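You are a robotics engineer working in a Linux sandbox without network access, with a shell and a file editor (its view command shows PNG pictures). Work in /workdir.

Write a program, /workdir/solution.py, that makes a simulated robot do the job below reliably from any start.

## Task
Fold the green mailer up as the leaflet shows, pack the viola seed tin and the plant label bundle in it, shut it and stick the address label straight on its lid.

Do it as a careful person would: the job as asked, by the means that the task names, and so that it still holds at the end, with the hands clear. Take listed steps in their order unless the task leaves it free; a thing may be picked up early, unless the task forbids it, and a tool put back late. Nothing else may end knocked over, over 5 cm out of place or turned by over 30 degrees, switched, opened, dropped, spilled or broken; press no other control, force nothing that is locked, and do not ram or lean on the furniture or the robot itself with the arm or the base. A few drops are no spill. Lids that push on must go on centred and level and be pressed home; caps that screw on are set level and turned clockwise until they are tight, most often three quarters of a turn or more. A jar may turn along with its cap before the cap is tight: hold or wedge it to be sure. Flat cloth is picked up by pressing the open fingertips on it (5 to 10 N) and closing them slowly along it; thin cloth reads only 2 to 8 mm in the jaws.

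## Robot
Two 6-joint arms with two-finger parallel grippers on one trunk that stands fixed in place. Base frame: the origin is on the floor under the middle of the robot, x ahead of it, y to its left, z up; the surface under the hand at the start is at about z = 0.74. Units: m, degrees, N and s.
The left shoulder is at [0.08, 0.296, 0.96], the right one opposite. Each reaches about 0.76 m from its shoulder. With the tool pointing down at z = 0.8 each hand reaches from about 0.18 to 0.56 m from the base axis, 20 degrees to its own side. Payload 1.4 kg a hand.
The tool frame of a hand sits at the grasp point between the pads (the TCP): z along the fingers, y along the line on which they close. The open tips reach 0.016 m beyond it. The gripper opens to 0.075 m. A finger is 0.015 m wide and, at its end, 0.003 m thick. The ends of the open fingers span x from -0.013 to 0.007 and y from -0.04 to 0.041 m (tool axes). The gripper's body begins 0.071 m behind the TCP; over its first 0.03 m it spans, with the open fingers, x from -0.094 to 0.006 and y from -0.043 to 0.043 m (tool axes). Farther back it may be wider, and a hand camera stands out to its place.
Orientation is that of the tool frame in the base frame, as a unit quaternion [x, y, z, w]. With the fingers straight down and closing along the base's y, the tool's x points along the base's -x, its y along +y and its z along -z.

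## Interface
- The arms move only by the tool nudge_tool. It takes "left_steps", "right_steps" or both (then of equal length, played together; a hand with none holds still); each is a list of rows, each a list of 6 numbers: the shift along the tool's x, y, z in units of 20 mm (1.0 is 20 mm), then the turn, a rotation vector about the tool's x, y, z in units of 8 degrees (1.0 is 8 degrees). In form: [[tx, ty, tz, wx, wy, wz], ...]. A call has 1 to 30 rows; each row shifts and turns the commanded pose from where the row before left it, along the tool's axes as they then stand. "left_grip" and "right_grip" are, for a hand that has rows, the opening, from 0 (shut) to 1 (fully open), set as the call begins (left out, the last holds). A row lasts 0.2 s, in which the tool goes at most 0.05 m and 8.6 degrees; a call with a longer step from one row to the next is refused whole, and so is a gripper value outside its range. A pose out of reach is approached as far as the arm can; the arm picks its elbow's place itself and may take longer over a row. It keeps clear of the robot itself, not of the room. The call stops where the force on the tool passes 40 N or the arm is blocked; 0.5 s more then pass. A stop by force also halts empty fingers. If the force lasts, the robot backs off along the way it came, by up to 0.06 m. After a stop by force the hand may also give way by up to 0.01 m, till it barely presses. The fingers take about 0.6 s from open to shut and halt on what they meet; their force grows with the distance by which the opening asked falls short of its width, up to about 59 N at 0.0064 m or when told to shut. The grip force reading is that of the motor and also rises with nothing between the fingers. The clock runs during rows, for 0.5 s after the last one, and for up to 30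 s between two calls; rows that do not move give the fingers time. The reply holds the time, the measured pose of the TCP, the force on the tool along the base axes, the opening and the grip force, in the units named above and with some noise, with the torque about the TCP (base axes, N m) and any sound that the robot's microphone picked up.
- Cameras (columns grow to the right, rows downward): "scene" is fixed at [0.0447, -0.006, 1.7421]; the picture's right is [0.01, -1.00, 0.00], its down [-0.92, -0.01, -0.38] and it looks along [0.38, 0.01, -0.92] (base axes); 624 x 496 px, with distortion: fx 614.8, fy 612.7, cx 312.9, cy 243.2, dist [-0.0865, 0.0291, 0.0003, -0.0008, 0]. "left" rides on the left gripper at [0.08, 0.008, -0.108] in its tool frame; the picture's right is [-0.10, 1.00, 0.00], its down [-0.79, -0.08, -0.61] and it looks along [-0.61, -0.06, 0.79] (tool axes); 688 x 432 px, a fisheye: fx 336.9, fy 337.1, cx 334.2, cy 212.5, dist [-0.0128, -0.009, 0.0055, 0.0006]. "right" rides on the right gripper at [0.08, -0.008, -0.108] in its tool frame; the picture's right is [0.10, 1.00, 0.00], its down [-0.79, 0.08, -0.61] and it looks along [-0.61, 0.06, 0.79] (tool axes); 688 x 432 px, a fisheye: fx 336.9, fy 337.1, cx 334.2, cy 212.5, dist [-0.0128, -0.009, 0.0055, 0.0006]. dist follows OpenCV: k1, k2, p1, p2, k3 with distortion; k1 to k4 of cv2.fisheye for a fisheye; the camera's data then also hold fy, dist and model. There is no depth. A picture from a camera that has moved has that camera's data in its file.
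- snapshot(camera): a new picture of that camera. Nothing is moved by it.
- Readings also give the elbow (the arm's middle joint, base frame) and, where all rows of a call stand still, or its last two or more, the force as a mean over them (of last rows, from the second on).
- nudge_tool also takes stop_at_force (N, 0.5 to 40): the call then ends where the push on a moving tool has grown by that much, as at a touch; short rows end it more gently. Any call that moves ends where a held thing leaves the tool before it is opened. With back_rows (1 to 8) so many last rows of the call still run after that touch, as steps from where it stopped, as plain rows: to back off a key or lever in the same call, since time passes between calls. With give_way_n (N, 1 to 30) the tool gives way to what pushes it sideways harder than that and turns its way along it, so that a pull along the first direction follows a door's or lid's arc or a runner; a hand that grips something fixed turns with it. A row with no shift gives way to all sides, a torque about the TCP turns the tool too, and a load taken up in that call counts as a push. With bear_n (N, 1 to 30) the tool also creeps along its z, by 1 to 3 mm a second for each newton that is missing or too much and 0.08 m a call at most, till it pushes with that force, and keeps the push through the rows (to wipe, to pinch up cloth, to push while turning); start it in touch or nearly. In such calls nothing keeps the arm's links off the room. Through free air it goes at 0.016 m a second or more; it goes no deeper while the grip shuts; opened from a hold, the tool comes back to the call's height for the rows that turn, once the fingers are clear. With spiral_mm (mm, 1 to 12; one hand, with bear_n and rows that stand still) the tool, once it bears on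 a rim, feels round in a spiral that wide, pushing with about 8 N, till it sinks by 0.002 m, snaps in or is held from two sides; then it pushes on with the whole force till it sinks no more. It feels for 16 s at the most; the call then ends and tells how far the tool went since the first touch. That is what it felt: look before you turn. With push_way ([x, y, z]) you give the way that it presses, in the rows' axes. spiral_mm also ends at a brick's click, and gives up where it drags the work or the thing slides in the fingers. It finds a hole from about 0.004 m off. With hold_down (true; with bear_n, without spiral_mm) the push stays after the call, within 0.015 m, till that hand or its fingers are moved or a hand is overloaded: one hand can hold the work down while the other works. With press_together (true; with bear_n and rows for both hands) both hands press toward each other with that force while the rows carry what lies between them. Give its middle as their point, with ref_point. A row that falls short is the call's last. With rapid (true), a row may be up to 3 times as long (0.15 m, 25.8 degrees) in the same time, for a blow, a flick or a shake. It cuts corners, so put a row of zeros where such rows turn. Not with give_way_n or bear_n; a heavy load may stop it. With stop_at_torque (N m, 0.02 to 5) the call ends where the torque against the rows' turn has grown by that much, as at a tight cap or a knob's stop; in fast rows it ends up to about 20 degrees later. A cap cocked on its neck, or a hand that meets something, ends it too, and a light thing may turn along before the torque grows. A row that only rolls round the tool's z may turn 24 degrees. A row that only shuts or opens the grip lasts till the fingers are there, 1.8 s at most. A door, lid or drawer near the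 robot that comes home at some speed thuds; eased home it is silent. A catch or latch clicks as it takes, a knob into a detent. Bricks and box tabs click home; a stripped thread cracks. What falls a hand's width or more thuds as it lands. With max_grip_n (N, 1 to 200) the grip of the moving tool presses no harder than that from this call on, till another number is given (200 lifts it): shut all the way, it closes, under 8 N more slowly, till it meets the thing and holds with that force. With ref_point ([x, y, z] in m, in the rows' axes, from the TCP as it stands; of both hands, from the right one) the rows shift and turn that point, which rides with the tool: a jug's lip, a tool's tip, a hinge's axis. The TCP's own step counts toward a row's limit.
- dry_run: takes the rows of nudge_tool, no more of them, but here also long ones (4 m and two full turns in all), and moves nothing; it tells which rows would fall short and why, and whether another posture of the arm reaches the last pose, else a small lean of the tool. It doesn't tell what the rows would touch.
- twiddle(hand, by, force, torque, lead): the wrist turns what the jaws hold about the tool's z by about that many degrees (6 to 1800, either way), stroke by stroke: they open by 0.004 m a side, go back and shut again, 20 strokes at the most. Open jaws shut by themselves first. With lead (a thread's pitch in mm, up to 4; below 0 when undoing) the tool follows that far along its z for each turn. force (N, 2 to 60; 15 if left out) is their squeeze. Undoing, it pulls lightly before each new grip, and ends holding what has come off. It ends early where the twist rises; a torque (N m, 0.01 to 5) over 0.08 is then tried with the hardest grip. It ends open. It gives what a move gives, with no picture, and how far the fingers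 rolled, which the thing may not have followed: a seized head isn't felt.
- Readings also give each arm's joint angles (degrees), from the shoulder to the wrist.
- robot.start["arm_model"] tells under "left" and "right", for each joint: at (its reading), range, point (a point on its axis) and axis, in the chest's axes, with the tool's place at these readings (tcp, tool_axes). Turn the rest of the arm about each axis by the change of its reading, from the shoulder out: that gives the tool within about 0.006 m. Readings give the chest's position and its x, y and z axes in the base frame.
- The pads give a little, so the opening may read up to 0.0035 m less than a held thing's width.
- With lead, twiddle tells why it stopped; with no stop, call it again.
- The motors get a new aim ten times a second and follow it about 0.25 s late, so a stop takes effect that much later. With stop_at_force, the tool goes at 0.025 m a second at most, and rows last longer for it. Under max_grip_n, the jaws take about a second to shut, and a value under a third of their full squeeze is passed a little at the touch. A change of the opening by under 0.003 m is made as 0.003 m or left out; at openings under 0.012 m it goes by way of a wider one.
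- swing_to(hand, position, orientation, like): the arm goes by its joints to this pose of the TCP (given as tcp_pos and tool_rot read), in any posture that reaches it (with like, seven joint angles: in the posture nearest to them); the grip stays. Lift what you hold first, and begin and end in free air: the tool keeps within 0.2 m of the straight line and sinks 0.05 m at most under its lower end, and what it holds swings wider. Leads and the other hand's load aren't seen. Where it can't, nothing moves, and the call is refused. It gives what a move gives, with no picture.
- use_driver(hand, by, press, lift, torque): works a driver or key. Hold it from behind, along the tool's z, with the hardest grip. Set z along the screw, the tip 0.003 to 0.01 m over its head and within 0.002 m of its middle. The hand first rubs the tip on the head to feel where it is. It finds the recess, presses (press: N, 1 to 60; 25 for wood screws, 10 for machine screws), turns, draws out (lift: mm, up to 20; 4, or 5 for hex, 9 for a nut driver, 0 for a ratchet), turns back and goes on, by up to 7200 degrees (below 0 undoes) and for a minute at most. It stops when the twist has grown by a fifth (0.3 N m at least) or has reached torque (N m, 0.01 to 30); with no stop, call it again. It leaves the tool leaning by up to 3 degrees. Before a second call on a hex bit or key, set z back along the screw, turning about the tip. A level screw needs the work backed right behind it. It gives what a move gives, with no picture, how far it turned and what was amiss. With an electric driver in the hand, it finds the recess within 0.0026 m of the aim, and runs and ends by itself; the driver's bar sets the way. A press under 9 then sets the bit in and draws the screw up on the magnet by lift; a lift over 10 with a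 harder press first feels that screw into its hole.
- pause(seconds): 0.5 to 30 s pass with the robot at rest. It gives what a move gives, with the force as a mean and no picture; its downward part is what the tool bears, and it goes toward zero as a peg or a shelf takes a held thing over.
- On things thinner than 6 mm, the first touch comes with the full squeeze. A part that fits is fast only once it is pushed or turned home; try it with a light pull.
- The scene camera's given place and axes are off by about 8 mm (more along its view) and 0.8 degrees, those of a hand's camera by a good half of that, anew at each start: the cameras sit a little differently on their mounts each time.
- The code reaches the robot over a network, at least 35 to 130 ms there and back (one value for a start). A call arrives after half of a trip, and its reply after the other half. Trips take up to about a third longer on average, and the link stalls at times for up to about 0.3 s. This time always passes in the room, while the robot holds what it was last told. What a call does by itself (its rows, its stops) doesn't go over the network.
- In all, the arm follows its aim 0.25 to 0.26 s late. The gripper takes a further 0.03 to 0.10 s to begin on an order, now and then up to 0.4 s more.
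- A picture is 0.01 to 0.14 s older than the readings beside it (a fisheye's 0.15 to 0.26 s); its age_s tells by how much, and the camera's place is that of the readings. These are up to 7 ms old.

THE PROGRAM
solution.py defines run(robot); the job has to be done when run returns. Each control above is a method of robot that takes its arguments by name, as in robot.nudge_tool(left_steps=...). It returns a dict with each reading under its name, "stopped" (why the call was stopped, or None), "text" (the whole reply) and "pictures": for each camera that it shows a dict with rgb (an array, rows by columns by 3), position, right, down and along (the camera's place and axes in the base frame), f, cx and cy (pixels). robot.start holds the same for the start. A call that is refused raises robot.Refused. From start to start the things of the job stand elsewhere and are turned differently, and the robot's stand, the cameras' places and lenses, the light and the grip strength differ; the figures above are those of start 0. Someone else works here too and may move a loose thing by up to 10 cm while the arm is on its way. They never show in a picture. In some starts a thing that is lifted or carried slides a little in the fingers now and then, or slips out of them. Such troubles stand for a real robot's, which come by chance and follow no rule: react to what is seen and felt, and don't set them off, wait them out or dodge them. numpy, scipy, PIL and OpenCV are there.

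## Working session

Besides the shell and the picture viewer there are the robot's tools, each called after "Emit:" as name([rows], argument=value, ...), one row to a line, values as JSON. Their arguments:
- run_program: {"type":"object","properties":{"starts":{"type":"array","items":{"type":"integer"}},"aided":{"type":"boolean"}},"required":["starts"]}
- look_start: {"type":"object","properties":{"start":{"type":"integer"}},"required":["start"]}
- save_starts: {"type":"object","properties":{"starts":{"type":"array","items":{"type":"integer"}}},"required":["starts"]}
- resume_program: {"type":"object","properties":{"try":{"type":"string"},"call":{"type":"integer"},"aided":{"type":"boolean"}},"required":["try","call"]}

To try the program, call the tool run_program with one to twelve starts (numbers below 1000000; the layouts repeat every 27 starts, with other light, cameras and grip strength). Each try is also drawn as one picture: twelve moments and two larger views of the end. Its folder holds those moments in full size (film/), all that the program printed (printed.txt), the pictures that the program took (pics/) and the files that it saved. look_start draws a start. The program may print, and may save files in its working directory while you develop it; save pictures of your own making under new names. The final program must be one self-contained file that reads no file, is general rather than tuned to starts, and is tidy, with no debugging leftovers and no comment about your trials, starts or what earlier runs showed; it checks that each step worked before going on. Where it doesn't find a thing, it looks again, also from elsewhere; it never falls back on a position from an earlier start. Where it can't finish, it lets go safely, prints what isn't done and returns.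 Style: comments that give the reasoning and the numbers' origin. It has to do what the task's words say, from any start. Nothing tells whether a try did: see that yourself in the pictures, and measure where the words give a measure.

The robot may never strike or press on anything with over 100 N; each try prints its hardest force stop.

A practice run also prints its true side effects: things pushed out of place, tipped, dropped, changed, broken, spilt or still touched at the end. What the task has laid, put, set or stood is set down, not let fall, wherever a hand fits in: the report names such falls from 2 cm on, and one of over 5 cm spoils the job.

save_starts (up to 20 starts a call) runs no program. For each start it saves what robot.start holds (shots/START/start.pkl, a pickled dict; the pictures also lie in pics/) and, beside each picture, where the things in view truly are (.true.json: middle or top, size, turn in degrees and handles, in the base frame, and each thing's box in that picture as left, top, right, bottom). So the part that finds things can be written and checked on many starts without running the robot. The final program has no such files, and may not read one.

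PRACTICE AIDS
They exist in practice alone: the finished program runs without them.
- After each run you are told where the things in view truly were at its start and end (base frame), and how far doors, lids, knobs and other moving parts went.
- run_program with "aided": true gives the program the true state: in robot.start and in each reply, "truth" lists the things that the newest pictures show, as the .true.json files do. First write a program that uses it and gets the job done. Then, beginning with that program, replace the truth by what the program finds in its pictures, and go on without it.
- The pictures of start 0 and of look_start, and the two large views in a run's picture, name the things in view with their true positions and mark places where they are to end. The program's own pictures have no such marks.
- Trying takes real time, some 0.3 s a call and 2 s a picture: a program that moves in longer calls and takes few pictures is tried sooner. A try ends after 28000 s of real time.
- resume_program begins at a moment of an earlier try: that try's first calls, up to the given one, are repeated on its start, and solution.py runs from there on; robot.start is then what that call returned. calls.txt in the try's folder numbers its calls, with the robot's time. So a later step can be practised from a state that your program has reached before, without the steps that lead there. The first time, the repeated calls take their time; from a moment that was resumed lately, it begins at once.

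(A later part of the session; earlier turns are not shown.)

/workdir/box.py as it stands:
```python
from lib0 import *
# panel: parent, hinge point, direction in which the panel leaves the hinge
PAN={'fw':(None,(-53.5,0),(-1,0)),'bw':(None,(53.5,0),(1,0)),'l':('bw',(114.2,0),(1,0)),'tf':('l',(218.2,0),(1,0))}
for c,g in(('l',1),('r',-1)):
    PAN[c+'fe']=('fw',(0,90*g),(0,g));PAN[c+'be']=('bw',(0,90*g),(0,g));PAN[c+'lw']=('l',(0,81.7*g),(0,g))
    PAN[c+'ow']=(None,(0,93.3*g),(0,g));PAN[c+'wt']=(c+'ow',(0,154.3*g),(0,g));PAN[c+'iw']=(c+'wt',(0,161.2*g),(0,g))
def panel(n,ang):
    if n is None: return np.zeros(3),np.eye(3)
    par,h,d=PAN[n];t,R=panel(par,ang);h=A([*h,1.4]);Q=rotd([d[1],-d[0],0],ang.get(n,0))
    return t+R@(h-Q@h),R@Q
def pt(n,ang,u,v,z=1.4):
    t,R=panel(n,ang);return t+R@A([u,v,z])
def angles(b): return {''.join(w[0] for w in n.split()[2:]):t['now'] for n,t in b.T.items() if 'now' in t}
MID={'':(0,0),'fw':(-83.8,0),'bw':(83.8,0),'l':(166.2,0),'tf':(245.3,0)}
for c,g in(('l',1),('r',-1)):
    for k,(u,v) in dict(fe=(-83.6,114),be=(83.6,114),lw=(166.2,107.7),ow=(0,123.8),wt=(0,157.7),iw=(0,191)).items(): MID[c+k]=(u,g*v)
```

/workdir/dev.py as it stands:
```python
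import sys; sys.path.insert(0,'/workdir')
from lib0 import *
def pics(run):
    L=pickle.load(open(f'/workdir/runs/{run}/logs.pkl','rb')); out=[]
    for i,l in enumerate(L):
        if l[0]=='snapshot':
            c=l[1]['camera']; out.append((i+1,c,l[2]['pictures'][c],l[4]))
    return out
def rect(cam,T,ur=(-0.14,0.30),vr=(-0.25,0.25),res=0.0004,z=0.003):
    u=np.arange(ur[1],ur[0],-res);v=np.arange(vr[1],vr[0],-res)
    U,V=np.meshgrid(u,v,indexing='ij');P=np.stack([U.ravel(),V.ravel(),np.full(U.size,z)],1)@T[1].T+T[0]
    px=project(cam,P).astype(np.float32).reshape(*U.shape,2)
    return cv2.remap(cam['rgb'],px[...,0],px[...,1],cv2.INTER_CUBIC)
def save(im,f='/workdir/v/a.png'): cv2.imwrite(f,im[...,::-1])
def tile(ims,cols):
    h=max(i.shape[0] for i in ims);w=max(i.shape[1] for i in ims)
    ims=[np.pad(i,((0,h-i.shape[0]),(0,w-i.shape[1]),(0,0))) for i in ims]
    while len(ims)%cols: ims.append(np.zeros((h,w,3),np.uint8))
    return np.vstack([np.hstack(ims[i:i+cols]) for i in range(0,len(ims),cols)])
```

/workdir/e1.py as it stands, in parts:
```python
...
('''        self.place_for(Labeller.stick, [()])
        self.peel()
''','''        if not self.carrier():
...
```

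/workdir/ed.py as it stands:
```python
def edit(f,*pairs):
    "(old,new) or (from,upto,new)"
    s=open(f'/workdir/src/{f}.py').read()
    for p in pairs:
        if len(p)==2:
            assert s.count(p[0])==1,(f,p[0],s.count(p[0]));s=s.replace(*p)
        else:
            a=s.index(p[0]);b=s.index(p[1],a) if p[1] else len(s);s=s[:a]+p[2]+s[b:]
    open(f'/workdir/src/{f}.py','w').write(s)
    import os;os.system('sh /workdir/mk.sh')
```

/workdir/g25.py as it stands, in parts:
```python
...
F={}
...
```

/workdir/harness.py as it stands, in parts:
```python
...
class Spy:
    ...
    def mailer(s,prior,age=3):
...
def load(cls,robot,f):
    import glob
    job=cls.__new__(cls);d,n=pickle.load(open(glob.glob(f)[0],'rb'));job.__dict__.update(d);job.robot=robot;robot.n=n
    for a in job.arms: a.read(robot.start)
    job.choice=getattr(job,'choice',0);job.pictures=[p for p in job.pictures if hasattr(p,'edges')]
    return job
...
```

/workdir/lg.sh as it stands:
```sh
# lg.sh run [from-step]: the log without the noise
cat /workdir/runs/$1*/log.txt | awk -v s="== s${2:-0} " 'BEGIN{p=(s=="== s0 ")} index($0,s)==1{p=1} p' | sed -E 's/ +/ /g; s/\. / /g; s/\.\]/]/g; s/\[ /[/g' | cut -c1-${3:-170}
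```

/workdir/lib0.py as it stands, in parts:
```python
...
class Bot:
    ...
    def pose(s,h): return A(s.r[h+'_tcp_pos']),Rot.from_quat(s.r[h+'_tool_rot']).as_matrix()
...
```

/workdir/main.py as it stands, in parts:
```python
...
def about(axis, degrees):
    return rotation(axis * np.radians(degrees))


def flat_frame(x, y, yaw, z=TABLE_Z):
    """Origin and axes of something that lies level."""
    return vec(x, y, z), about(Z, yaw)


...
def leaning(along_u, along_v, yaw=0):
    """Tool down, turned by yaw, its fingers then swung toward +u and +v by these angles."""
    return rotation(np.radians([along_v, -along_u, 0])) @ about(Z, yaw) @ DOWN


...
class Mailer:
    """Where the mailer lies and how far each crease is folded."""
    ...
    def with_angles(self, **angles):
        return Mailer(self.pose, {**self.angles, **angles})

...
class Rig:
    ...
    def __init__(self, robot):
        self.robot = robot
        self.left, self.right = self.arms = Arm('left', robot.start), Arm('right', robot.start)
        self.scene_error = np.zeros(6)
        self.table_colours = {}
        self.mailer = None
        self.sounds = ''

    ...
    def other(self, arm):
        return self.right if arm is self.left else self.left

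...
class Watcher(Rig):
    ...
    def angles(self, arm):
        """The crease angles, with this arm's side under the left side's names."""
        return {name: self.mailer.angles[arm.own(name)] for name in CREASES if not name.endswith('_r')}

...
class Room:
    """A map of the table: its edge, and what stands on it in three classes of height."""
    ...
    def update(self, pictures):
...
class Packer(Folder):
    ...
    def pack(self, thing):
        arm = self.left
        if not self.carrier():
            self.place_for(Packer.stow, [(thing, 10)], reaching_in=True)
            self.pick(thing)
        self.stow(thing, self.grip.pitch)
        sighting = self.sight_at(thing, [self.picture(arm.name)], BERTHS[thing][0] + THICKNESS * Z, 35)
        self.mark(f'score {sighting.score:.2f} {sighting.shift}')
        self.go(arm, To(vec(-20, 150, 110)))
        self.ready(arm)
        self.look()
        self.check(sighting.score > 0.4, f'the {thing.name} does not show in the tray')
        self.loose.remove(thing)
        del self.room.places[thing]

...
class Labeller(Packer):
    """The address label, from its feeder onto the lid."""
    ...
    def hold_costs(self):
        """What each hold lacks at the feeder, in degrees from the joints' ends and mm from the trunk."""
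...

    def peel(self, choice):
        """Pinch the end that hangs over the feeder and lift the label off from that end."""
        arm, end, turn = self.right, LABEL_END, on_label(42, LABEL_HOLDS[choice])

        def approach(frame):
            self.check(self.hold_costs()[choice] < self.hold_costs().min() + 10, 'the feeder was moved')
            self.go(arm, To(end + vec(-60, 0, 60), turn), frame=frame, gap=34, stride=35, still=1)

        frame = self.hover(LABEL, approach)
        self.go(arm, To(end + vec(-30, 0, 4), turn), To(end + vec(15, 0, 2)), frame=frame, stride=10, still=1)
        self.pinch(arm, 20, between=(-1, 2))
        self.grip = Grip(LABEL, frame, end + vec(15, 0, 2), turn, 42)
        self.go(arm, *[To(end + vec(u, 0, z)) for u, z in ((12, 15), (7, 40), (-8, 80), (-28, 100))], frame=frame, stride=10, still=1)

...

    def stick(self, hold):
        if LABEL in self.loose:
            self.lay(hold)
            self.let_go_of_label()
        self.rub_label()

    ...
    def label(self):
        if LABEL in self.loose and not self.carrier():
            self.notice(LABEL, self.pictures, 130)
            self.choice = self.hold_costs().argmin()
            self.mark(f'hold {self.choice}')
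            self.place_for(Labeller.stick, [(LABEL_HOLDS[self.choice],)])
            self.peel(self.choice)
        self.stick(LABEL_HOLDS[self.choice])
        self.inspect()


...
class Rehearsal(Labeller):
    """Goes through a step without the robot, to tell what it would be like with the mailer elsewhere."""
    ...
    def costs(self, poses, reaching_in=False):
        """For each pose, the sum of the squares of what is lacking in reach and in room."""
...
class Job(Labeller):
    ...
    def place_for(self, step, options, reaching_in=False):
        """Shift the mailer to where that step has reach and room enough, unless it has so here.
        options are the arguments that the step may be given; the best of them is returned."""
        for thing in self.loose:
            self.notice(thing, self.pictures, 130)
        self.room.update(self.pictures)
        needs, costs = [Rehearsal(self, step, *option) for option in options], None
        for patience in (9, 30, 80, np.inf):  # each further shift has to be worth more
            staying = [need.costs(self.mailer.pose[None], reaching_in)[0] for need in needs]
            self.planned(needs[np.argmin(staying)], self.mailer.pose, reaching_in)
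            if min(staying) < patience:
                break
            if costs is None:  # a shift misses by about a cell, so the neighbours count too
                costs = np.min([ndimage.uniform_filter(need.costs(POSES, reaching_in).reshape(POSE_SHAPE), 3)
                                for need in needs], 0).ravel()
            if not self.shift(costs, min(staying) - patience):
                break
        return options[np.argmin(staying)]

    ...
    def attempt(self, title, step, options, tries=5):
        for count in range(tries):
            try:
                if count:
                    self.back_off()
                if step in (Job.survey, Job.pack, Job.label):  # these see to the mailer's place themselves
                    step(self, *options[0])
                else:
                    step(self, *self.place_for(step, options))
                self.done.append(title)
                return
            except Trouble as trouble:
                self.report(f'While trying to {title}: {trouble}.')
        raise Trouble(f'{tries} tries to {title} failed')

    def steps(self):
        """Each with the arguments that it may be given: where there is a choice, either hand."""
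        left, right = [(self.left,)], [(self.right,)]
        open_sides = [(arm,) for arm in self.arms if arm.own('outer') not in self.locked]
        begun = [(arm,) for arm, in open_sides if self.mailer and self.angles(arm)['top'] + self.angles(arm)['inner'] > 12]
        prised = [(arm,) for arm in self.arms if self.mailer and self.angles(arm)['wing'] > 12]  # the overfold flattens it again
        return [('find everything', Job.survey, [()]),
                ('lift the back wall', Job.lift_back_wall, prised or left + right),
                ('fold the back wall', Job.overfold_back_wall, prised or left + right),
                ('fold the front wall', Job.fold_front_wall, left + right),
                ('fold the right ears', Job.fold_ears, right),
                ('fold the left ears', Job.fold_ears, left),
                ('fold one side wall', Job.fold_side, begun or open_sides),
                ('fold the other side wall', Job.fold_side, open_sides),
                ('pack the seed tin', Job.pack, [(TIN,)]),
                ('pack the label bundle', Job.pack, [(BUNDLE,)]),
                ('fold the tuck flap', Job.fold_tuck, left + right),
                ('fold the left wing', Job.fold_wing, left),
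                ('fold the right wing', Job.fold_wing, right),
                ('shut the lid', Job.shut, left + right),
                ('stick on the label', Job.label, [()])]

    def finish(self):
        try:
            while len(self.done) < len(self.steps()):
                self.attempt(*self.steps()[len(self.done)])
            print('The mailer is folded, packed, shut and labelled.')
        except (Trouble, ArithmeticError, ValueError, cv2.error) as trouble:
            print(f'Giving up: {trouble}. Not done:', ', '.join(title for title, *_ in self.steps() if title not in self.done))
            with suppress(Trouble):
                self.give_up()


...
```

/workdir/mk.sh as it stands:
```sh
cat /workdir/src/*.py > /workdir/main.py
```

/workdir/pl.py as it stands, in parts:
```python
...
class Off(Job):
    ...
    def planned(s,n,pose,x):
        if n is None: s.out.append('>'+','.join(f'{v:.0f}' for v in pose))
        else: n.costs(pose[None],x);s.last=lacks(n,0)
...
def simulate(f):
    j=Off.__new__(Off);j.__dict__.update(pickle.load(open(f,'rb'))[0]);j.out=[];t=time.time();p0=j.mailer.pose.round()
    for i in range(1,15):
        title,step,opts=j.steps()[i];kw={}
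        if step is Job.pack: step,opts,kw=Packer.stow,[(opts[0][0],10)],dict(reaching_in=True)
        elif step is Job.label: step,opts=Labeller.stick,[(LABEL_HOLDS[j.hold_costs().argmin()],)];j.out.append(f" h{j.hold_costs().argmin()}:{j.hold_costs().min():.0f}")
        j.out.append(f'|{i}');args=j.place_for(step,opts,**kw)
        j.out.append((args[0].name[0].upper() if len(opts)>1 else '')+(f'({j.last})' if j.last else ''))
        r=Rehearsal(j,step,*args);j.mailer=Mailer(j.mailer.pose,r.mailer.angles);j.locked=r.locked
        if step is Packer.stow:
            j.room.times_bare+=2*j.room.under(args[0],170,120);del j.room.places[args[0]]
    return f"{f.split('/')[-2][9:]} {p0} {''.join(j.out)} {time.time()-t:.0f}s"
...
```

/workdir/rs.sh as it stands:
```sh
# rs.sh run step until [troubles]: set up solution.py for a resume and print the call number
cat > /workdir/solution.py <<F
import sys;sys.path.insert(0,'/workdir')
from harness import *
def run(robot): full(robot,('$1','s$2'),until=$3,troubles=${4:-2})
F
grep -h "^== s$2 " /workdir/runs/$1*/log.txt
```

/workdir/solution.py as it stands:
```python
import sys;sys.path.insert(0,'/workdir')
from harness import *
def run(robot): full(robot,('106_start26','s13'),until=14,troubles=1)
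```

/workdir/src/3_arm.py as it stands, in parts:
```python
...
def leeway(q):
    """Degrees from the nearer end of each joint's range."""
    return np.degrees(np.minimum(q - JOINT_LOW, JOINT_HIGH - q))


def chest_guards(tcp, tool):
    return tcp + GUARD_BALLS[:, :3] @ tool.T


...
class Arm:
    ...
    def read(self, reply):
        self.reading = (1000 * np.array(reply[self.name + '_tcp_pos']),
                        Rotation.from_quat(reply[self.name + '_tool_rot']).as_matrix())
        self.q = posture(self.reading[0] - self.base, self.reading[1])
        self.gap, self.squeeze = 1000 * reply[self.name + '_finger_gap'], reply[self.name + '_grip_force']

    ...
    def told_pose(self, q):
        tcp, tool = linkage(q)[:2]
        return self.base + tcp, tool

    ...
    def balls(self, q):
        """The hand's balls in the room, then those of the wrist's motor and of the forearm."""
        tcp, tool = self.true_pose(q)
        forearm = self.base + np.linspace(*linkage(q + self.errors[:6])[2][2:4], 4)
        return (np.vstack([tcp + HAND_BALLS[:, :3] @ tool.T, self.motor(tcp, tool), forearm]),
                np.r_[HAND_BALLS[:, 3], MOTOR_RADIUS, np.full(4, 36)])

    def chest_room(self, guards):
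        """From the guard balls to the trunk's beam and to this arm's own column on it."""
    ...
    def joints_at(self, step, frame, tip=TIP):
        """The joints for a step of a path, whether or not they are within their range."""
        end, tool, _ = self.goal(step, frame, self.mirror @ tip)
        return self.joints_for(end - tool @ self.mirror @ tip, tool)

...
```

```bash
cd /workdir && python3 - <<'E'
from ed import edit
edit('A_job',
('''        options are the arguments that the step may be given; the best of them is returned."""''',
 '''        options are the arguments that the step may be given, each with a cost of its own; the best
        of them is returned."""'''),
('''        needs, costs = [Rehearsal(self, step, *option) for option in options], None
''','''        needs, costs = [(Rehearsal(self, step, *option), extra) for option, extra in options.items()], None
'''),
('''            staying = [need.costs(self.mailer.pose[None], reaching_in)[0] for need in needs]
            self.planned(needs[np.argmin(staying)], self''','''            staying = [need.costs(self.mailer.pose[None], reaching_in)[0] + extra for need, extra in needs]
            self.planned(needs[np.argmin(staying)][0], self'''),
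('''.reshape(POSE_SHAPE), 3)
                                for need in needs], 0)''','''.reshape(POSE_SHAPE), 3) + extra
                                for need, extra in needs], 0)'''),
('return options[np.argmin(staying)]','return list(options)[np.argmin(staying)]'),
('step(self, *options[0])','step(self, *next(iter(options)))'),
('''        left, right = [(self.left,)]''','''
    def finish''','''        left, right = {(self.left,): 0}, {(self.right,): 0}
        either, now = {**left, **right}, {arm: self.angles(arm) for arm in self.arms}
        open_sides = {(arm,): 0 for arm in self.arms if arm.own('outer') not in self.locked}
        begun = {(arm,): 0 for arm, in open_sides if now[arm]['top'] + now[arm]['inner'] > 12}
        # A wing that was prised up is flattened again by the hand that folds the back wall by it.
        by_wing = {(arm,): 40 * (now[self.other(arm)]['wing'] > 12) for arm in self.arms}
        return [('find everything', Job.survey, {(): 0}),
                ('lift the back wall', Job.lift_back_wall, by_wing),
                ('fold the back wall', Job.overfold_back_wall, by_wing),
                ('fold the front wall', Job.fold_front_wall, either),
                ('fold the right ears', Job.fold_ears, right),
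                ('fold the left ears', Job.fold_ears, left),
                ('fold one side wall', Job.fold_side, begun or open_sides),
                ('fold the other side wall', Job.fold_side, open_sides),
                ('pack the seed tin', Job.pack, {(TIN,): 0}),
                ('pack the label bundle', Job.pack, {(BUNDLE,): 0}),
                ('fold the tuck flap', Job.fold_tuck, either),
                ('fold the left wing', Job.fold_wing, left),
                ('fold the right wing', Job.fold_wing, right),
                ('shut the lid', Job.shut, either),
                ('stick on the label', Job.label, {(): 0})]
'''))
edit('4_rig',('self.mailer = None','self.mailer = Mailer((0, 0, 0))'))
edit('8_pack',('[(thing, 10)], reaching','{(thing, 10): 0}, reaching'))
edit('9_label',('self.place_for(Labeller.stick, [(LABEL_HOLDS[self.choice],)])','self.place_for(Labeller.stick, {(): 0})'),
('self.stick(LABEL_HOLDS[self.choice])','self.stick()'),('def stick(self, hold):','def stick(self):'),('self.lay(hold)','self.lay(LABEL_HOLDS[self.choice])'),
('self.peel(self.choice)','self.peel()'),('def peel(self, choice):','def peel(self):'),('LABEL_HOLDS[choice])','LABEL_HOLDS[self.choice])'),('self.hold_costs()[choice]','self.hold_costs()[self.choice]'))
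s=open('pl.py').read()
s=s.replace("[(opts[0][0],10)]","{(list(opts)[0][0],10):0}").replace("step,opts=Labeller.stick,[(LABEL_HOLDS[j.hold_costs().argmin()],)];","step=Labeller.stick;j.choice=j.hold_costs().argmin();")
s=s.replace("j.locked=r.locked\n","j.locked=r.locked\n        if i==1: j.mailer=j.mailer.with_angles(**{args[0].own('wing'):30})\n")
open('pl.py','w').write(s)
E
python3 pl.py 106_start15 106_start20
```

```text
15 [368. 144. -21.] |1>310,120,4L|2>400,120,-8R|3>380,-45,-8L|4(card=2 Rchest=2)|5(card=2)|6>410,105,-20>430,105,-12R|7(Lj3=2)|8|9>370,45,4|10L|11|12>380,0,-8|13>370,45,4L h0:0|14>390,30,0 29s
20 [352. -16. -11.] |1R|2>400,30,-8R|3>390,-15,-4L|4|5|6L|7>420,45,12|8>400,0,0|9>400,-30,12|10L(Lj5=3)|11|12>400,0,-4|13>380,-45,-8R h5:16|14>430,30,-4 22s
```

Emit:
resume_program(try="106_start26", call=509, aided=true)

```text
start 26: the program ran to its end; ended at 1117 s after 77 calls; force stops 0; side effects: none; picture: runs/107_start26/film.png
truly, at the start (base frame, m): green mailer middle [0.283, 0.176, 0.741], turned -91.0 degrees; viola seed tin middle [0.284, 0.469, 0.748], turned -146.0 degrees; green mailer inside top [0.287, 0.176, 0.743], turned -91.0 degrees; plant label bundle middle [0.423, 0.414, 0.748], turned 161.0 degrees; address label middle [0.389, -0.252, 0.815], turned -101.0 degrees; green mailer right wall top middle [0.281, 0.019, 0.741], turned to 0.0 degrees (shut 90.0, open 0.0); green mailer right outer wall middle [0.281, 0.052, 0.741], turned to -0.0 degrees (shut 90.0, open 0.0); green mailer right inner wall middle [0.28, -0.015, 0.741], turned to 0.0 degrees (shut 90.0, open 0.0); green mailer right front ear middle [0.199, 0.064, 0.741], turned to -0.0 degrees (shut 90.0, open 0.0); green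 mailer right back ear middle [0.364, 0.062, 0.741], turned to 0.0 degrees (shut 90.0, open 0.0); green mailer front wall middle [0.199, 0.178, 0.741], turned to -0.0 degrees (shut 90.0, open 0.0); green mailer left inner wall middle [0.286, 0.368, 0.741], turned to 0.0 degrees (shut 90.0, open 0.0); green mailer left wall top middle [0.286, 0.334, 0.741], turned to 0.0 degrees (shut 90.0, open 0.0); green mailer back wall middle [0.367, 0.175, 0.741], turned to -0.0 degrees (shut 90.0, open 0.0); green mailer right lid wing middle [0.448, 0.069, 0.741], turned to 0.0 degrees (shut 90.0, open 0.0); green mailer left outer wall middle [0.285, 0.3, 0.741], turned to -0.0 degrees (shut 90.0, open 0.0)
truly, at the end (base frame, m): address label middle [0.417, -0.033, 0.802], turned -92.0 degrees; label feeder middle [0.429, -0.26, 0.777], turned -101.0 degrees; green mailer right wall top middle [0.412, -0.098, 0.802], turned to 92.0 degrees (shut 90.0, open 0.0); green mailer left wall top middle [0.413, 0.082, 0.803], turned to 77.7 degrees (shut 90.0, open 0.0); green mailer right outer wall middle [0.411, -0.102, 0.772], turned to 89.6 degrees (shut 90.0, open 0.0); green mailer left outer wall middle [0.413, 0.085, 0.772], turned to 89.7 degrees (shut 90.0, open 0.0); green mailer right inner wall middle [0.412, -0.095, 0.772], turned to 87.3 degrees (shut 90.0, open 0.0); green mailer right lid wing middle [0.413, -0.088, 0.778], turned to 95.2 degrees (shut 90.0, open 0.0); green mailer left inner wall middle [0.413, 0.078, 0.774], turned to 101.5 degrees (shut 90.0, open 0.0); green mailer left lid wing middle [0.414, 0.074, 0.778], turned to 89.1 degrees (shut 90.0, open 0.0); green mailer lid middle [0.413, -0.008, 0.8], turned to 91.3 degrees (shut 90.0, open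 0.0); green mailer front wall middle [0.359, -0.008, 0.772], turned to 89.3 degrees (shut 90.0, open 0.0); green mailer back wall middle [0.465, -0.009, 0.772], turned to 91.1 degrees (shut 90.0, open 0.0); leaflet middle [0.758, 0.003, 0.873], turned -92.0 degrees
truly, parts that move: green mailer right wall top turns from 90 (shut) to 0 (open) degrees: 0 at the start, 0 to 99 on the way, 92 at the end; green mailer right outer wall turns from 90 (shut) to 0 (open) degrees: -0 at the start, -0.9 to 90.5 on the way, 89.6 at the end; green mailer right inner wall turns from 90 (shut) to 0 (open) degrees: 0 at the start, -0.1 to 105.4 on the way, 87.3 at the end; green mailer right front ear turns from 90 (shut) to 0 (open) degrees: -0 at the start, -28.9 to 158.4 on the way, 89.5 at the end; green mailer right back ear turns from 90 (shut) to 0 (open) degrees: 0 at the start, -37.6 to 168.1 on the way, 89.5 at the end; green mailer front wall turns from 90 (shut) to 0 (open) degrees: -0 at the start, -0 to 147.2 on the way, 89.3 at the end; green mailer left inner wall turns from 90 (shut) to 0 (open) degrees: 0 at the start, -0.1 to 111.2 on the way, 101.5 at the end; green mailer left wall top turns from 90 (shut) to 0 (open) degrees: 0 at the start, -0.2 to 90 on the way, 77.7 at the end
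The mailer is folded, packed, shut and labelled.
```

```bash
cd /workdir && sh lg.sh 107 0 130 | sed -n 1,30p; sh rs.sh 106_start20 14 14 1
```

```text
== s13 shut the lid call 509 clock 0 MB 105
 plan [401 -1 -2] Rj2=16 Rj3=6
 plan -> [380 45 0]
514 pinched lwt=78 llw=88 fw=90 | d [0 -1] 0 L[-12 87 32][3 -3 2]g8.7
522 LOOK [379 41 0] lwt=82
525 press l=8 lwt=78 rwt=92 rlw=95 tf=123 riw=87 | d [1 1] 0 L[32 7 145][-9 3 -16]g39.7
527 43 l=20 bw=91 | d [-2 1] 0 L[2 6 127][15 2 4]g40.5
 ! 528 stopped in row 4 (left hand): the held thing left the tool; the commanded pose is now the measured one
530 fork l=31 tf=137 | d [-7 -0] 1 L[-9 6 119][8 1 6]g27.6
532 60 l=52 tf=134 | d [-7 -0] 1 L[-26 6 100][-1 1 3]g27.7
534 in l=75 tf=131 | d [-4 -1] 1 L[-35 5 73][-4 0 -2]g27.7
536 half l=81 tf=108 | d [-5 -2] 1 L[-41 5 68][-5 1 -6]g34.8
538 upright tf=95 | d [-19 -3] 2 L[-51 5 72][-5 1 -9]g51.7
540 pressed l=91 tf=88 | d [-19 -3] 2 L[-53 3 62][-5 -1 -4]g51.7
545 LOOK [361 38 2] l=88 rlw=99 lwt=82 rwt=82 riw=98
== s14 stick on the label call 545 clock 1033.3 MB 294
546 hold 0 l=91 lwt=78 rwt=92 rlw=95 riw=87 | d [-1 0] 0 L[8 172 129][-2 -2 -3]g51.7
 plan [361 38 2] Rchest=5
 plan -> [400 0 0]
553 LOOK [410 -7 0] rlw=90 lwt=82 rwt=82 riw=98
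558 pinched lwt=78 rwt=92 riw=87 | d [-2 1] 0 R[-44 237 86][7 -2 9]g0.4
562 score 0.81 [6 -6.5 0 ] -1.4 | d [-2 1] 0 R[-13 19 116][1 0 1]g0.4
564 touch | d [-2 1] 0 R[-14 18 102][0 -1 0]g0.4
566 down | d [-3 1] 0 R[-28 20 68][0 1 3]g0.4
569 pinned | d [-3 0] 0 L[6 -16 65][-5 -1 4]g0.0 R[-28 20 67][0 1 2]g0.4
572 out | d [-3 0] -1 L[6 -16 65][-5 -1 4]g0.0 R[-60 19 70][0 0 0]g12.3
585 LOOK [408 -8 0] l=87 lwt=82 rwt=82 riw=98 ex 0.74
586 score 0.82 [3.5 -6 0 ] -1.4 l=91 lwt=78 rwt=92 rlw=95 riw=87 | d [-1 1] 0 
== s14 stick on the label call 595 clock 1115.6
```

Emit:
resume_program(try="106_start20", call=595, aided=true)

```text
start 20: the program ran to its end; ended at 1170 s after 36 calls; force stops 1, the hardest at 40 N; side effects: none; picture: runs/108_start20/film.png
truly, at the start (base frame, m): green mailer middle [0.354, -0.013, 0.741], turned -99.0 degrees; viola seed tin middle [0.385, 0.361, 0.748], turned -176.0 degrees; green mailer inside top [0.358, -0.014, 0.743], turned -99.0 degrees; plant label bundle middle [0.57, 0.198, 0.748], turned 178.0 degrees; address label middle [0.306, -0.396, 0.815], turned -65.0 degrees; green mailer left inner wall middle [0.386, 0.175, 0.741], turned to 0.0 degrees (shut 90.0, open 0.0); green mailer left wall top middle [0.38, 0.142, 0.741], turned to 0.0 degrees (shut 90.0, open 0.0); green mailer left outer wall middle [0.374, 0.109, 0.741], turned to -0.0 degrees (shut 90.0, open 0.0); green mailer left front ear middle [0.291, 0.112, 0.741], turned to -0.0 degrees (shut 90.0, open 0.0); green mailer left back ear middle [0.454, 0.085, 0.741], turned to 0.0 degrees (shut 90.0, open 0.0); green mailer right front ear middle [0.254, -0.112, 0.741], turned to -0.0 degrees (shut 90.0, open 0.0); green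 mailer right outer wall middle [0.334, -0.136, 0.741], turned to -0.0 degrees (shut 90.0, open 0.0); green mailer front wall middle [0.271, 0.001, 0.741], turned to 0.0 degrees (shut 90.0, open 0.0); green mailer right wall top middle [0.328, -0.169, 0.741], turned to 0.0 degrees (shut 90.0, open 0.0); green mailer right inner wall middle [0.322, -0.202, 0.741], turned to 0.0 degrees (shut 90.0, open 0.0); green mailer left lid wing middle [0.536, 0.062, 0.741], turned to 0.0 degrees (shut 90.0, open 0.0)
truly, at the end (base frame, m): green mailer middle [0.436, 0.042, 0.741], turned -94.0 degrees; address label middle [0.306, -0.396, 0.815], turned -65.0 degrees; green mailer left wall top middle [0.442, 0.132, 0.803], turned to 79.7 degrees (shut 90.0, open 0.0); green mailer left outer wall middle [0.442, 0.135, 0.772], turned to 89.6 degrees (shut 90.0, open 0.0); green mailer left inner wall middle [0.442, 0.128, 0.774], turned to 99.5 degrees (shut 90.0, open 0.0); label feeder middle [0.342, -0.379, 0.777], turned -65.0 degrees; green mailer lid middle [0.436, 0.042, 0.8], turned to 91.5 degrees (shut 90.0, open 0.0); green mailer front wall middle [0.382, 0.046, 0.772], turned to 89.3 degrees (shut 90.0, open 0.0); green mailer back wall middle [0.489, 0.038, 0.772], turned to 91.1 degrees (shut 90.0, open 0.0); green mailer right wall top middle [0.43, -0.048, 0.802], turned to 92.1 degrees (shut 90.0, open 0.0); green mailer right inner wall middle [0.43, -0.044, 0.772], turned to 87.3 degrees (shut 90.0, open 0.0); green mailer right outer wall middle [0.429, -0.051, 0.772], turned to 89.6 degrees (shut 90.0, open 0.0); blue blotter middle [0.443, 0.535, 0.751], turned -89.0 degrees; batten rest middle [0.406, 0.535, 0.744], turned -90.0 degrees; cover card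 middle [0.358, 0.535, 0.751], turned -89.0 degrees; cover card middle [0.528, 0.535, 0.751], turned -91.0 degrees
truly, parts that move: green mailer left inner wall turns from 90 (shut) to 0 (open) degrees: 0 at the start, -0.2 to 111.8 on the way, 99.5 at the end; green mailer left wall top turns from 90 (shut) to 0 (open) degrees: 0 at the start, -0.2 to 90.6 on the way, 79.7 at the end; green mailer left outer wall turns from 90 (shut) to 0 (open) degrees: -0 at the start, -6 to 90.8 on the way, 89.6 at the end; green mailer left front ear turns from 90 (shut) to 0 (open) degrees: -0 at the start, -33.4 to 162.9 on the way, 89.5 at the end; green mailer left back ear turns from 90 (shut) to 0 (open) degrees: 0 at the start, -27.8 to 163 on the way, 89.5 at the end; green mailer right front ear turns from 90 (shut) to 0 (open) degrees: -0 at the start, -23.5 to 147.1 on the way, 89.5 at the end; green mailer right outer wall turns from 90 (shut) to 0 (open) degrees: -0 at the start, -0.2 to 90.4 on the way, 89.6 at the end; green mailer front wall turns from 90 (shut) to 0 (open) degrees: 0 at the start, -0.1 to 144.8 on the way, 89.3 at the end
604 While trying to stick on the label: a move stopped in row 11 (right hand): the arm was blocked (forearm on something outside).
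631 While trying to stick on the label: a move stopped in row 2 (right hand): the arm was blocked (forearm on something outside).
```

```bash
cd /workdir && sh lg.sh 108 0 130 | sed -n 1,30p; sh rs.sh 106_start25 14 14 1
```

```text
== s14 stick on the label call 595 clock 0 MB 105
596 hold 5 riw=87 rwt=92 | d [-1 -1] 0 R[-19 181 129][0 0 0]g33.8
 plan [388 -27 -0] Rj3=10 Rchest=7
 plan -> [430 30 -4]
603 LOOK [436 37 -5] tf=88 rlw=90 rwt=82 riw=98
 ! 604 the right forearm leant on something, up to 16 N
 ! 604 stopped in row 11 (right hand): the arm was blocked (forearm on something outside); the commanded pose is now the measured 
604 TROUBLE While trying to stick on the label: a move stopped in row 11 (right hand): the arm was blocked (forearm on something o
622 LOOK [436 37 -5] fw=92 llw=80
623 hold 5 rlw=100 riw=87 fw=89 rwt=92 l=92 | d [-2 0] 0 
 ! 624 the right forearm leant on something, up to 22 N
 ! 626 the right forearm leant on something, up to 22 N
 ! 629 the right forearm leant on something, up to 30 N
 ! 631 the right forearm leant on something, up to 38 N
 ! 631 stopped in row 2 (right hand): the arm was blocked (forearm on something outside); the commanded pose is now the measured o
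631 TROUBLE While trying to stick on the label: a move stopped in row 2 (right hand): the arm was blocked (forearm on something ou
== s14 stick on the label call 588 clock 1138.2
```

```bash
cd /workdir && python3 - <<'E'
import pickle,numpy as np
L=pickle.load(open(f'/workdir/runs/108_start20/logs.pkl','rb'))
for name,k,r,n in L:
    if name!='snapshot' and (n==604 or n>=624): print(n,name[:5],r['right_tcp_pos'],r['right_joint angles'],r['right_elbow'],r['right_force'])
E
ls runs/108_start20/film; python3 -c "
from dev import *
import glob
fs=sorted(glob.glob('runs/108_start20/film/*.png'));ps=sorted(glob.glob('runs/108_start20/pics/*right.png'))
save(tile([cv2.resize(cv2.imread(f)[...,::-1],(624,496)) for f in (fs[-1],ps[-1])],2))"
```

```text
604 nudge [0.2045, -0.4365, 0.8835] [-59.3, 23.5, 0.0, 112.6, 73.0, 64.1, -27.1] [0.124, -0.4083, 1.202] [0.0, -0.7, 0.9]
624 nudge [0.2001, -0.4346, 0.8969] [-60.0, 24.1, 0.0, 110.4, 78.2, 63.9, -28.8] [0.1238, -0.4111, 1.2009] [2.2, 5.8, 1.3]
626 nudge [0.2671, -0.3432, 0.9585] [-9.1, -6.6, 0.0, 115.3, 68.1, 90.3, -11.8] [0.0499, -0.298, 1.2219] [1.6, -1.1, 1.8]
629 nudge [0.2113, -0.4392, 0.9034] [-58.4, 24.1, 0.0, 107.7, 79.3, 63.1, -29.6] [0.1271, -0.4091, 1.2008] [3.5, 7.0, 3.3]
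631 nudge [0.2103, -0.4344, 0.9052] [-57.7, 23.7, 0.0, 108.2, 79.8, 63.3, -29.5] [0.1268, -0.4069, 1.202] [1.2, 0.2, 0.0]
00_0s.png
01_43s.png
02_91s.png
03_136s.png
04_205s.png
05_290s.png
06_521s.png
07_716s.png
08_931s.png
09_1111s.png
10_1153s.png
11_1170s.png
```

View /workdir/v/a.png

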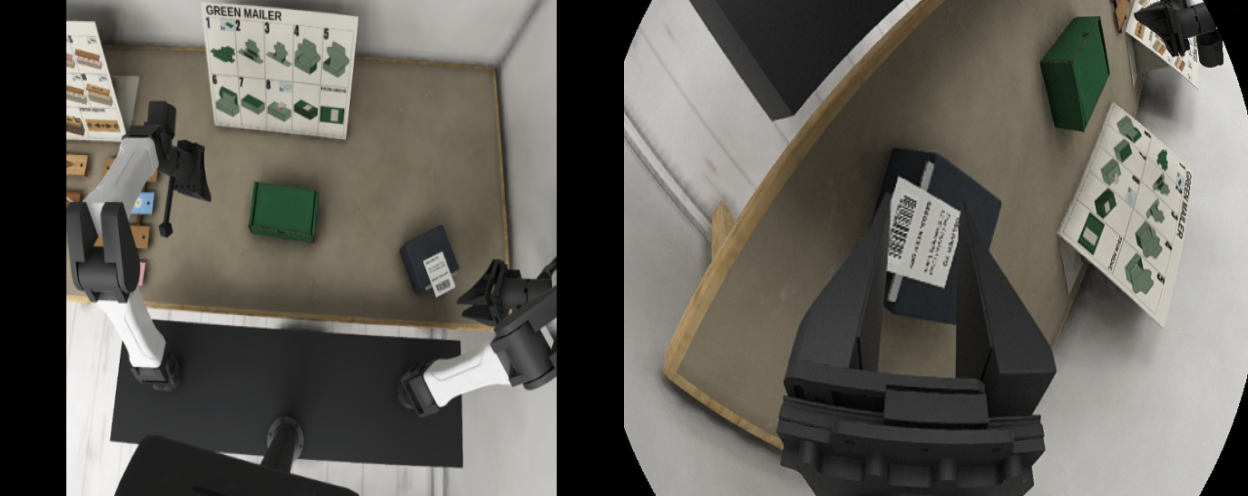

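```bash
cd /workdir && cat > g26.py <<'E'
from harness import *
import glob
from dev import save as sv, tile
j=Job.__new__(Job);j.__dict__.update(pickle.load(open('runs/106_start20/s14.ck','rb'))[0]);arm=j.right
L=pickle.load(open(f'/workdir/runs/108_start20/logs.pkl','rb'))
for name,k,r,n in L:
    if n in(604,631): arm.read(r);print(np.c_[arm.balls(arm.q)][5:].round().tolist())
for f in sorted(glob.glob('runs/10[346]_*/s1.ck')):
    room=pickle.load(open(f,'rb'))[0]['room'];c=Room.CELLS[room.top];near=c[c[:,0]<350]
    print(f.split('/')[1][9:],near[:,1].min(),near[:,1].max(),c[:,0].min(),end=' | ')
ims=[cv2.resize(cv2.imread(glob.glob(f'shots/{s}/pics/*scene.png')[0])[...,::-1],None,fx=.42,fy=.42,interpolation=cv2.INTER_AREA) for s in range(27)]
sv(tile(ims,7))
E
python3 g26.py
```

```text
[[119.0, -452.0, 1008.0, 25.0], [242.0, -609.0, 967.0, 30.0], [122.0, -408.0, 1202.0, 36.0], [157.0, -470.0, 1157.0, 36.0], [192.0, -531.0, 1111.0, 36.0], [226.0, -593.0, 1065.0, 36.0]]
[[125.0, -459.0, 1028.0, 25.0], [254.0, -609.0, 982.0, 30.0], [125.0, -407.0, 1202.0, 36.0], [163.0, -470.0, 1162.0, 36.0], [202.0, -533.0, 1121.0, 36.0], [240.0, -597.0, 1081.0, 36.0]]
0 -620.0 535.0 160.0 | 1 -620.0 600.0 205.0 | 3 -560.0 590.0 155.0 | 4 -620.0 555.0 245.0 | 5 -610.0 540.0 250.0 | 6 -620.0 480.0 310.0 | 10 -545.0 590.0 315.0 | 11 -620.0 395.0 315.0 | 12 -545.0 585.0 260.0 | 13 -575.0 590.0 260.0 | 14 -590.0 540.0 310.0 | 15 -565.0 570.0 205.0 | 16 -600.0 570.0 145.0 | 17 -620.0 525.0 200.0 | 2 -620.0 495.0 250.0 | 7 -565.0 595.0 145.0 | 8 -610.0 560.0 165.0 | 9 -620.0 540.0 150.0 | 13 -575.0 590.0 265.0 | 15 -570.0 565.0 200.0 | 16 -600.0 570.0 145.0 | 18 -620.0 500.0 260.0 | 19 -620.0 510.0 200.0 | 20 -620.0 500.0 200.0 | 21 -590.0 560.0 150.0 | 22 -620.0 580.0 255.0 | 23 -620.0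 615.0 185.0 | 24 -620.0 455.0 260.0 | 25 -620.0 615.0 155.0 | 26 -570.0 585.0 200.0 | 
```

View /workdir/v/a.png

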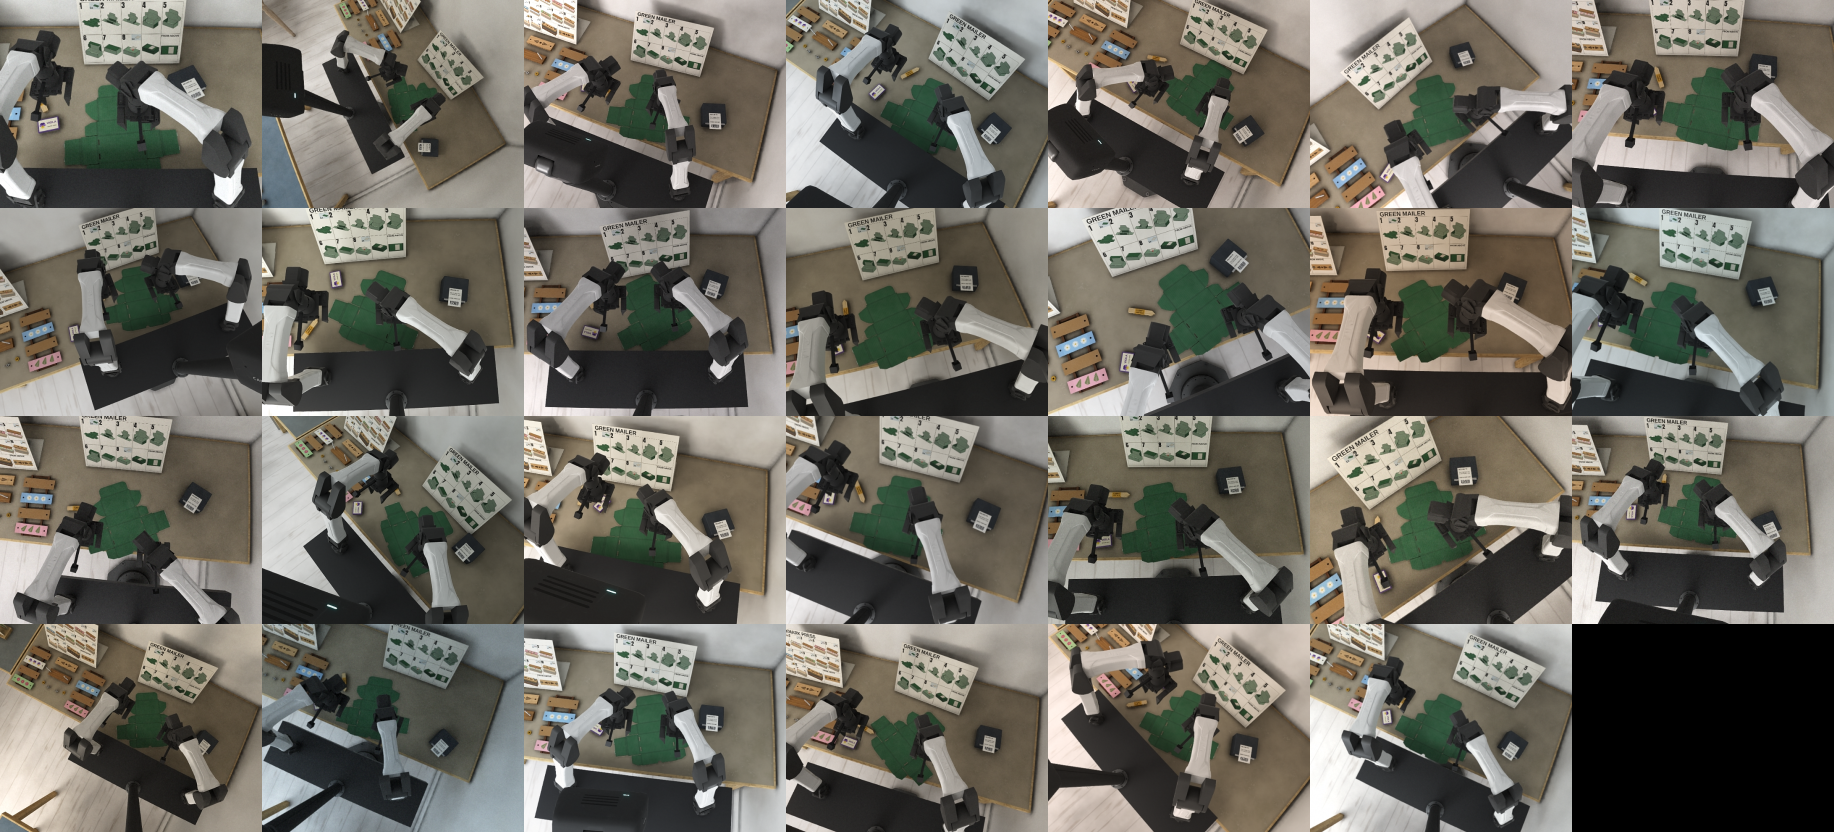

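```bash
cd /workdir && python3 - <<'E'
s=open('g25.py').read().split("def T(")[0]+'''
def T(lean,twist,flip): return leaning(lean,0,-90)@about(Y,twist)@about(Z,flip)
def lee(steps,frame):
    qs=np.array([arm.joints_at(s,frame) for s in steps]);L=leeway(qs).min(0)
    ch=min(arm.chest_room(chest_guards(*arm.told_pose(q))) for q in qs)
    out=max((-b[0][:,1]+b[1]).max() for b in map(arm.balls,qs))
    return L.min(),L.argmin(),min(ch,99),out
end=vec(-42.5,0,75)
opts=[(0,0),(15,0),(-15,0),(30,0),(45,0),(0,180),(-15,180),(-30,180)]
for s,p in F.items():
  if s in(0,1,2,4,7,11,16,17,20,22,24,25):
   for lean in (42,32)[:1+(s in(1,7,16,20))]:
    print('%2d %3.0f %4.0f %3.0f'%(s,*p),' '.join('%4.0f:%d/%-3.0f%3.0f'%lee([To(end+vec(u,0,z),T(lean,t,f)) for u,z in((-20,60),(-8,8),(15,2),(0,90))],flat_frame(*p)) for t,f in opts))
'''
open('g25.py','w').write(s)
E
python3 g25.py; grep -ho '"name": "batten rest"[^}]*' shots/{1,7,16,20,22,4,25}/pics/*scene*.true.json | cut -c1-90
```

```text
 0 477 -250  25    9:5/99 422   18:5/99 393   -3:5/99 442   22:2/99 358   28:2/99 319   32:2/99 409   45:2/99 453   37:4/99 485
 1 309 -447 -31   -3:2/18 490    4:2/32 451   -5:2/5  526   17:2/47 413   29:4/53 377   -4:2/-30493    4:2/-34532   16:2/-31586
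 1 309 -447 -31    6:2/27 499   12:2/39 462    5:2/17 534   23:2/52 424   34:3/59 389    6:2/-20501   12:2/-26546   22:2/-27596
 2 461 -362  19   -6:5/99 522    5:5/99 491  -21:5/99 546   13:5/99 454   16:2/99 414   37:2/99 525   44:4/99 572   27:3/99 604
 4 381 -437 -28    9:2/66 488   18:2/81 448    5:2/53 524   30:2/95 409   28:4/99 373    6:2/38 488   10:2/38 518   19:2/40 571
 7 369 -280  -1    2:2/39 397   11:2/48 374   -2:2/34 426   24:2/58 328   29:4/65 273   -2:2/36 378    3:2/45 418   14:2/55 471
 7 369 -280  -1   11:2/50 394   19:2/55 361    8:2/46 426   30:2/63 322   31:3/68 273    8:2/48 378   12:2/53 418   21:2/60 470
11 605 -357  26   -7:5/99 530    1:5/99 502  -19:5/99 550    6:5/99 467    8:5/99 429   56:4/99 529   35:3/99 571  -16:2/99 600
16 403 -346  26  -21:5/60 519   -5:5/60 491  -40:5/63 539   -2:2/53 456    0:2/41 418   30:2/82 536   41:3/95 576   20:3/99 601
16 403 -346  26  -18:5/69 511   -5:5/67 482  -34:5/74 533    5:2/70 447    6:2/57 408   36:2/99 521   35:3/99 562   16:3/99 590
17 491 -346  -4   25:2/99 454   30:2/99 415   22:5/99 486   39:2/99 374   29:4/99 332   26:2/99 439   33:2/99 475   41:4/99 524
20 306 -396  25  -63:5/-33568  -44:5/-35539  -62:5/-28588  -20:5/-30504 -130:1/-31465   28:2/6  605   24:3/19 637    8:3/34 656
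20 306 -396  25  -53:5/-23560  -36:5/-27530  -62:5/-15582  -17:5/-26494  -42:3/-19456   31:2/16 590   23:3/26 626    8:3/38 648
22 366 -430 -23    4:2/58 493   11:2/71 453    3:2/46 529   22:2/82 413   28:4/92 375    4:2/24 490   11:2/25 528   22:2/31 583
24 519 -405   2   14:5/99 526   21:5/99 489    5:5/99 557   27:5/99 448   33:5/99 406   41:2/99 509   50:4/99 563   38:4/99 608
25 480 -334  33  -21:5/99 518   -8:5/99 493  -38:5/99 534    0:5/99 462    5:5/99 426   50:2/99 532   37:3/99 568   10:3/99 589
```

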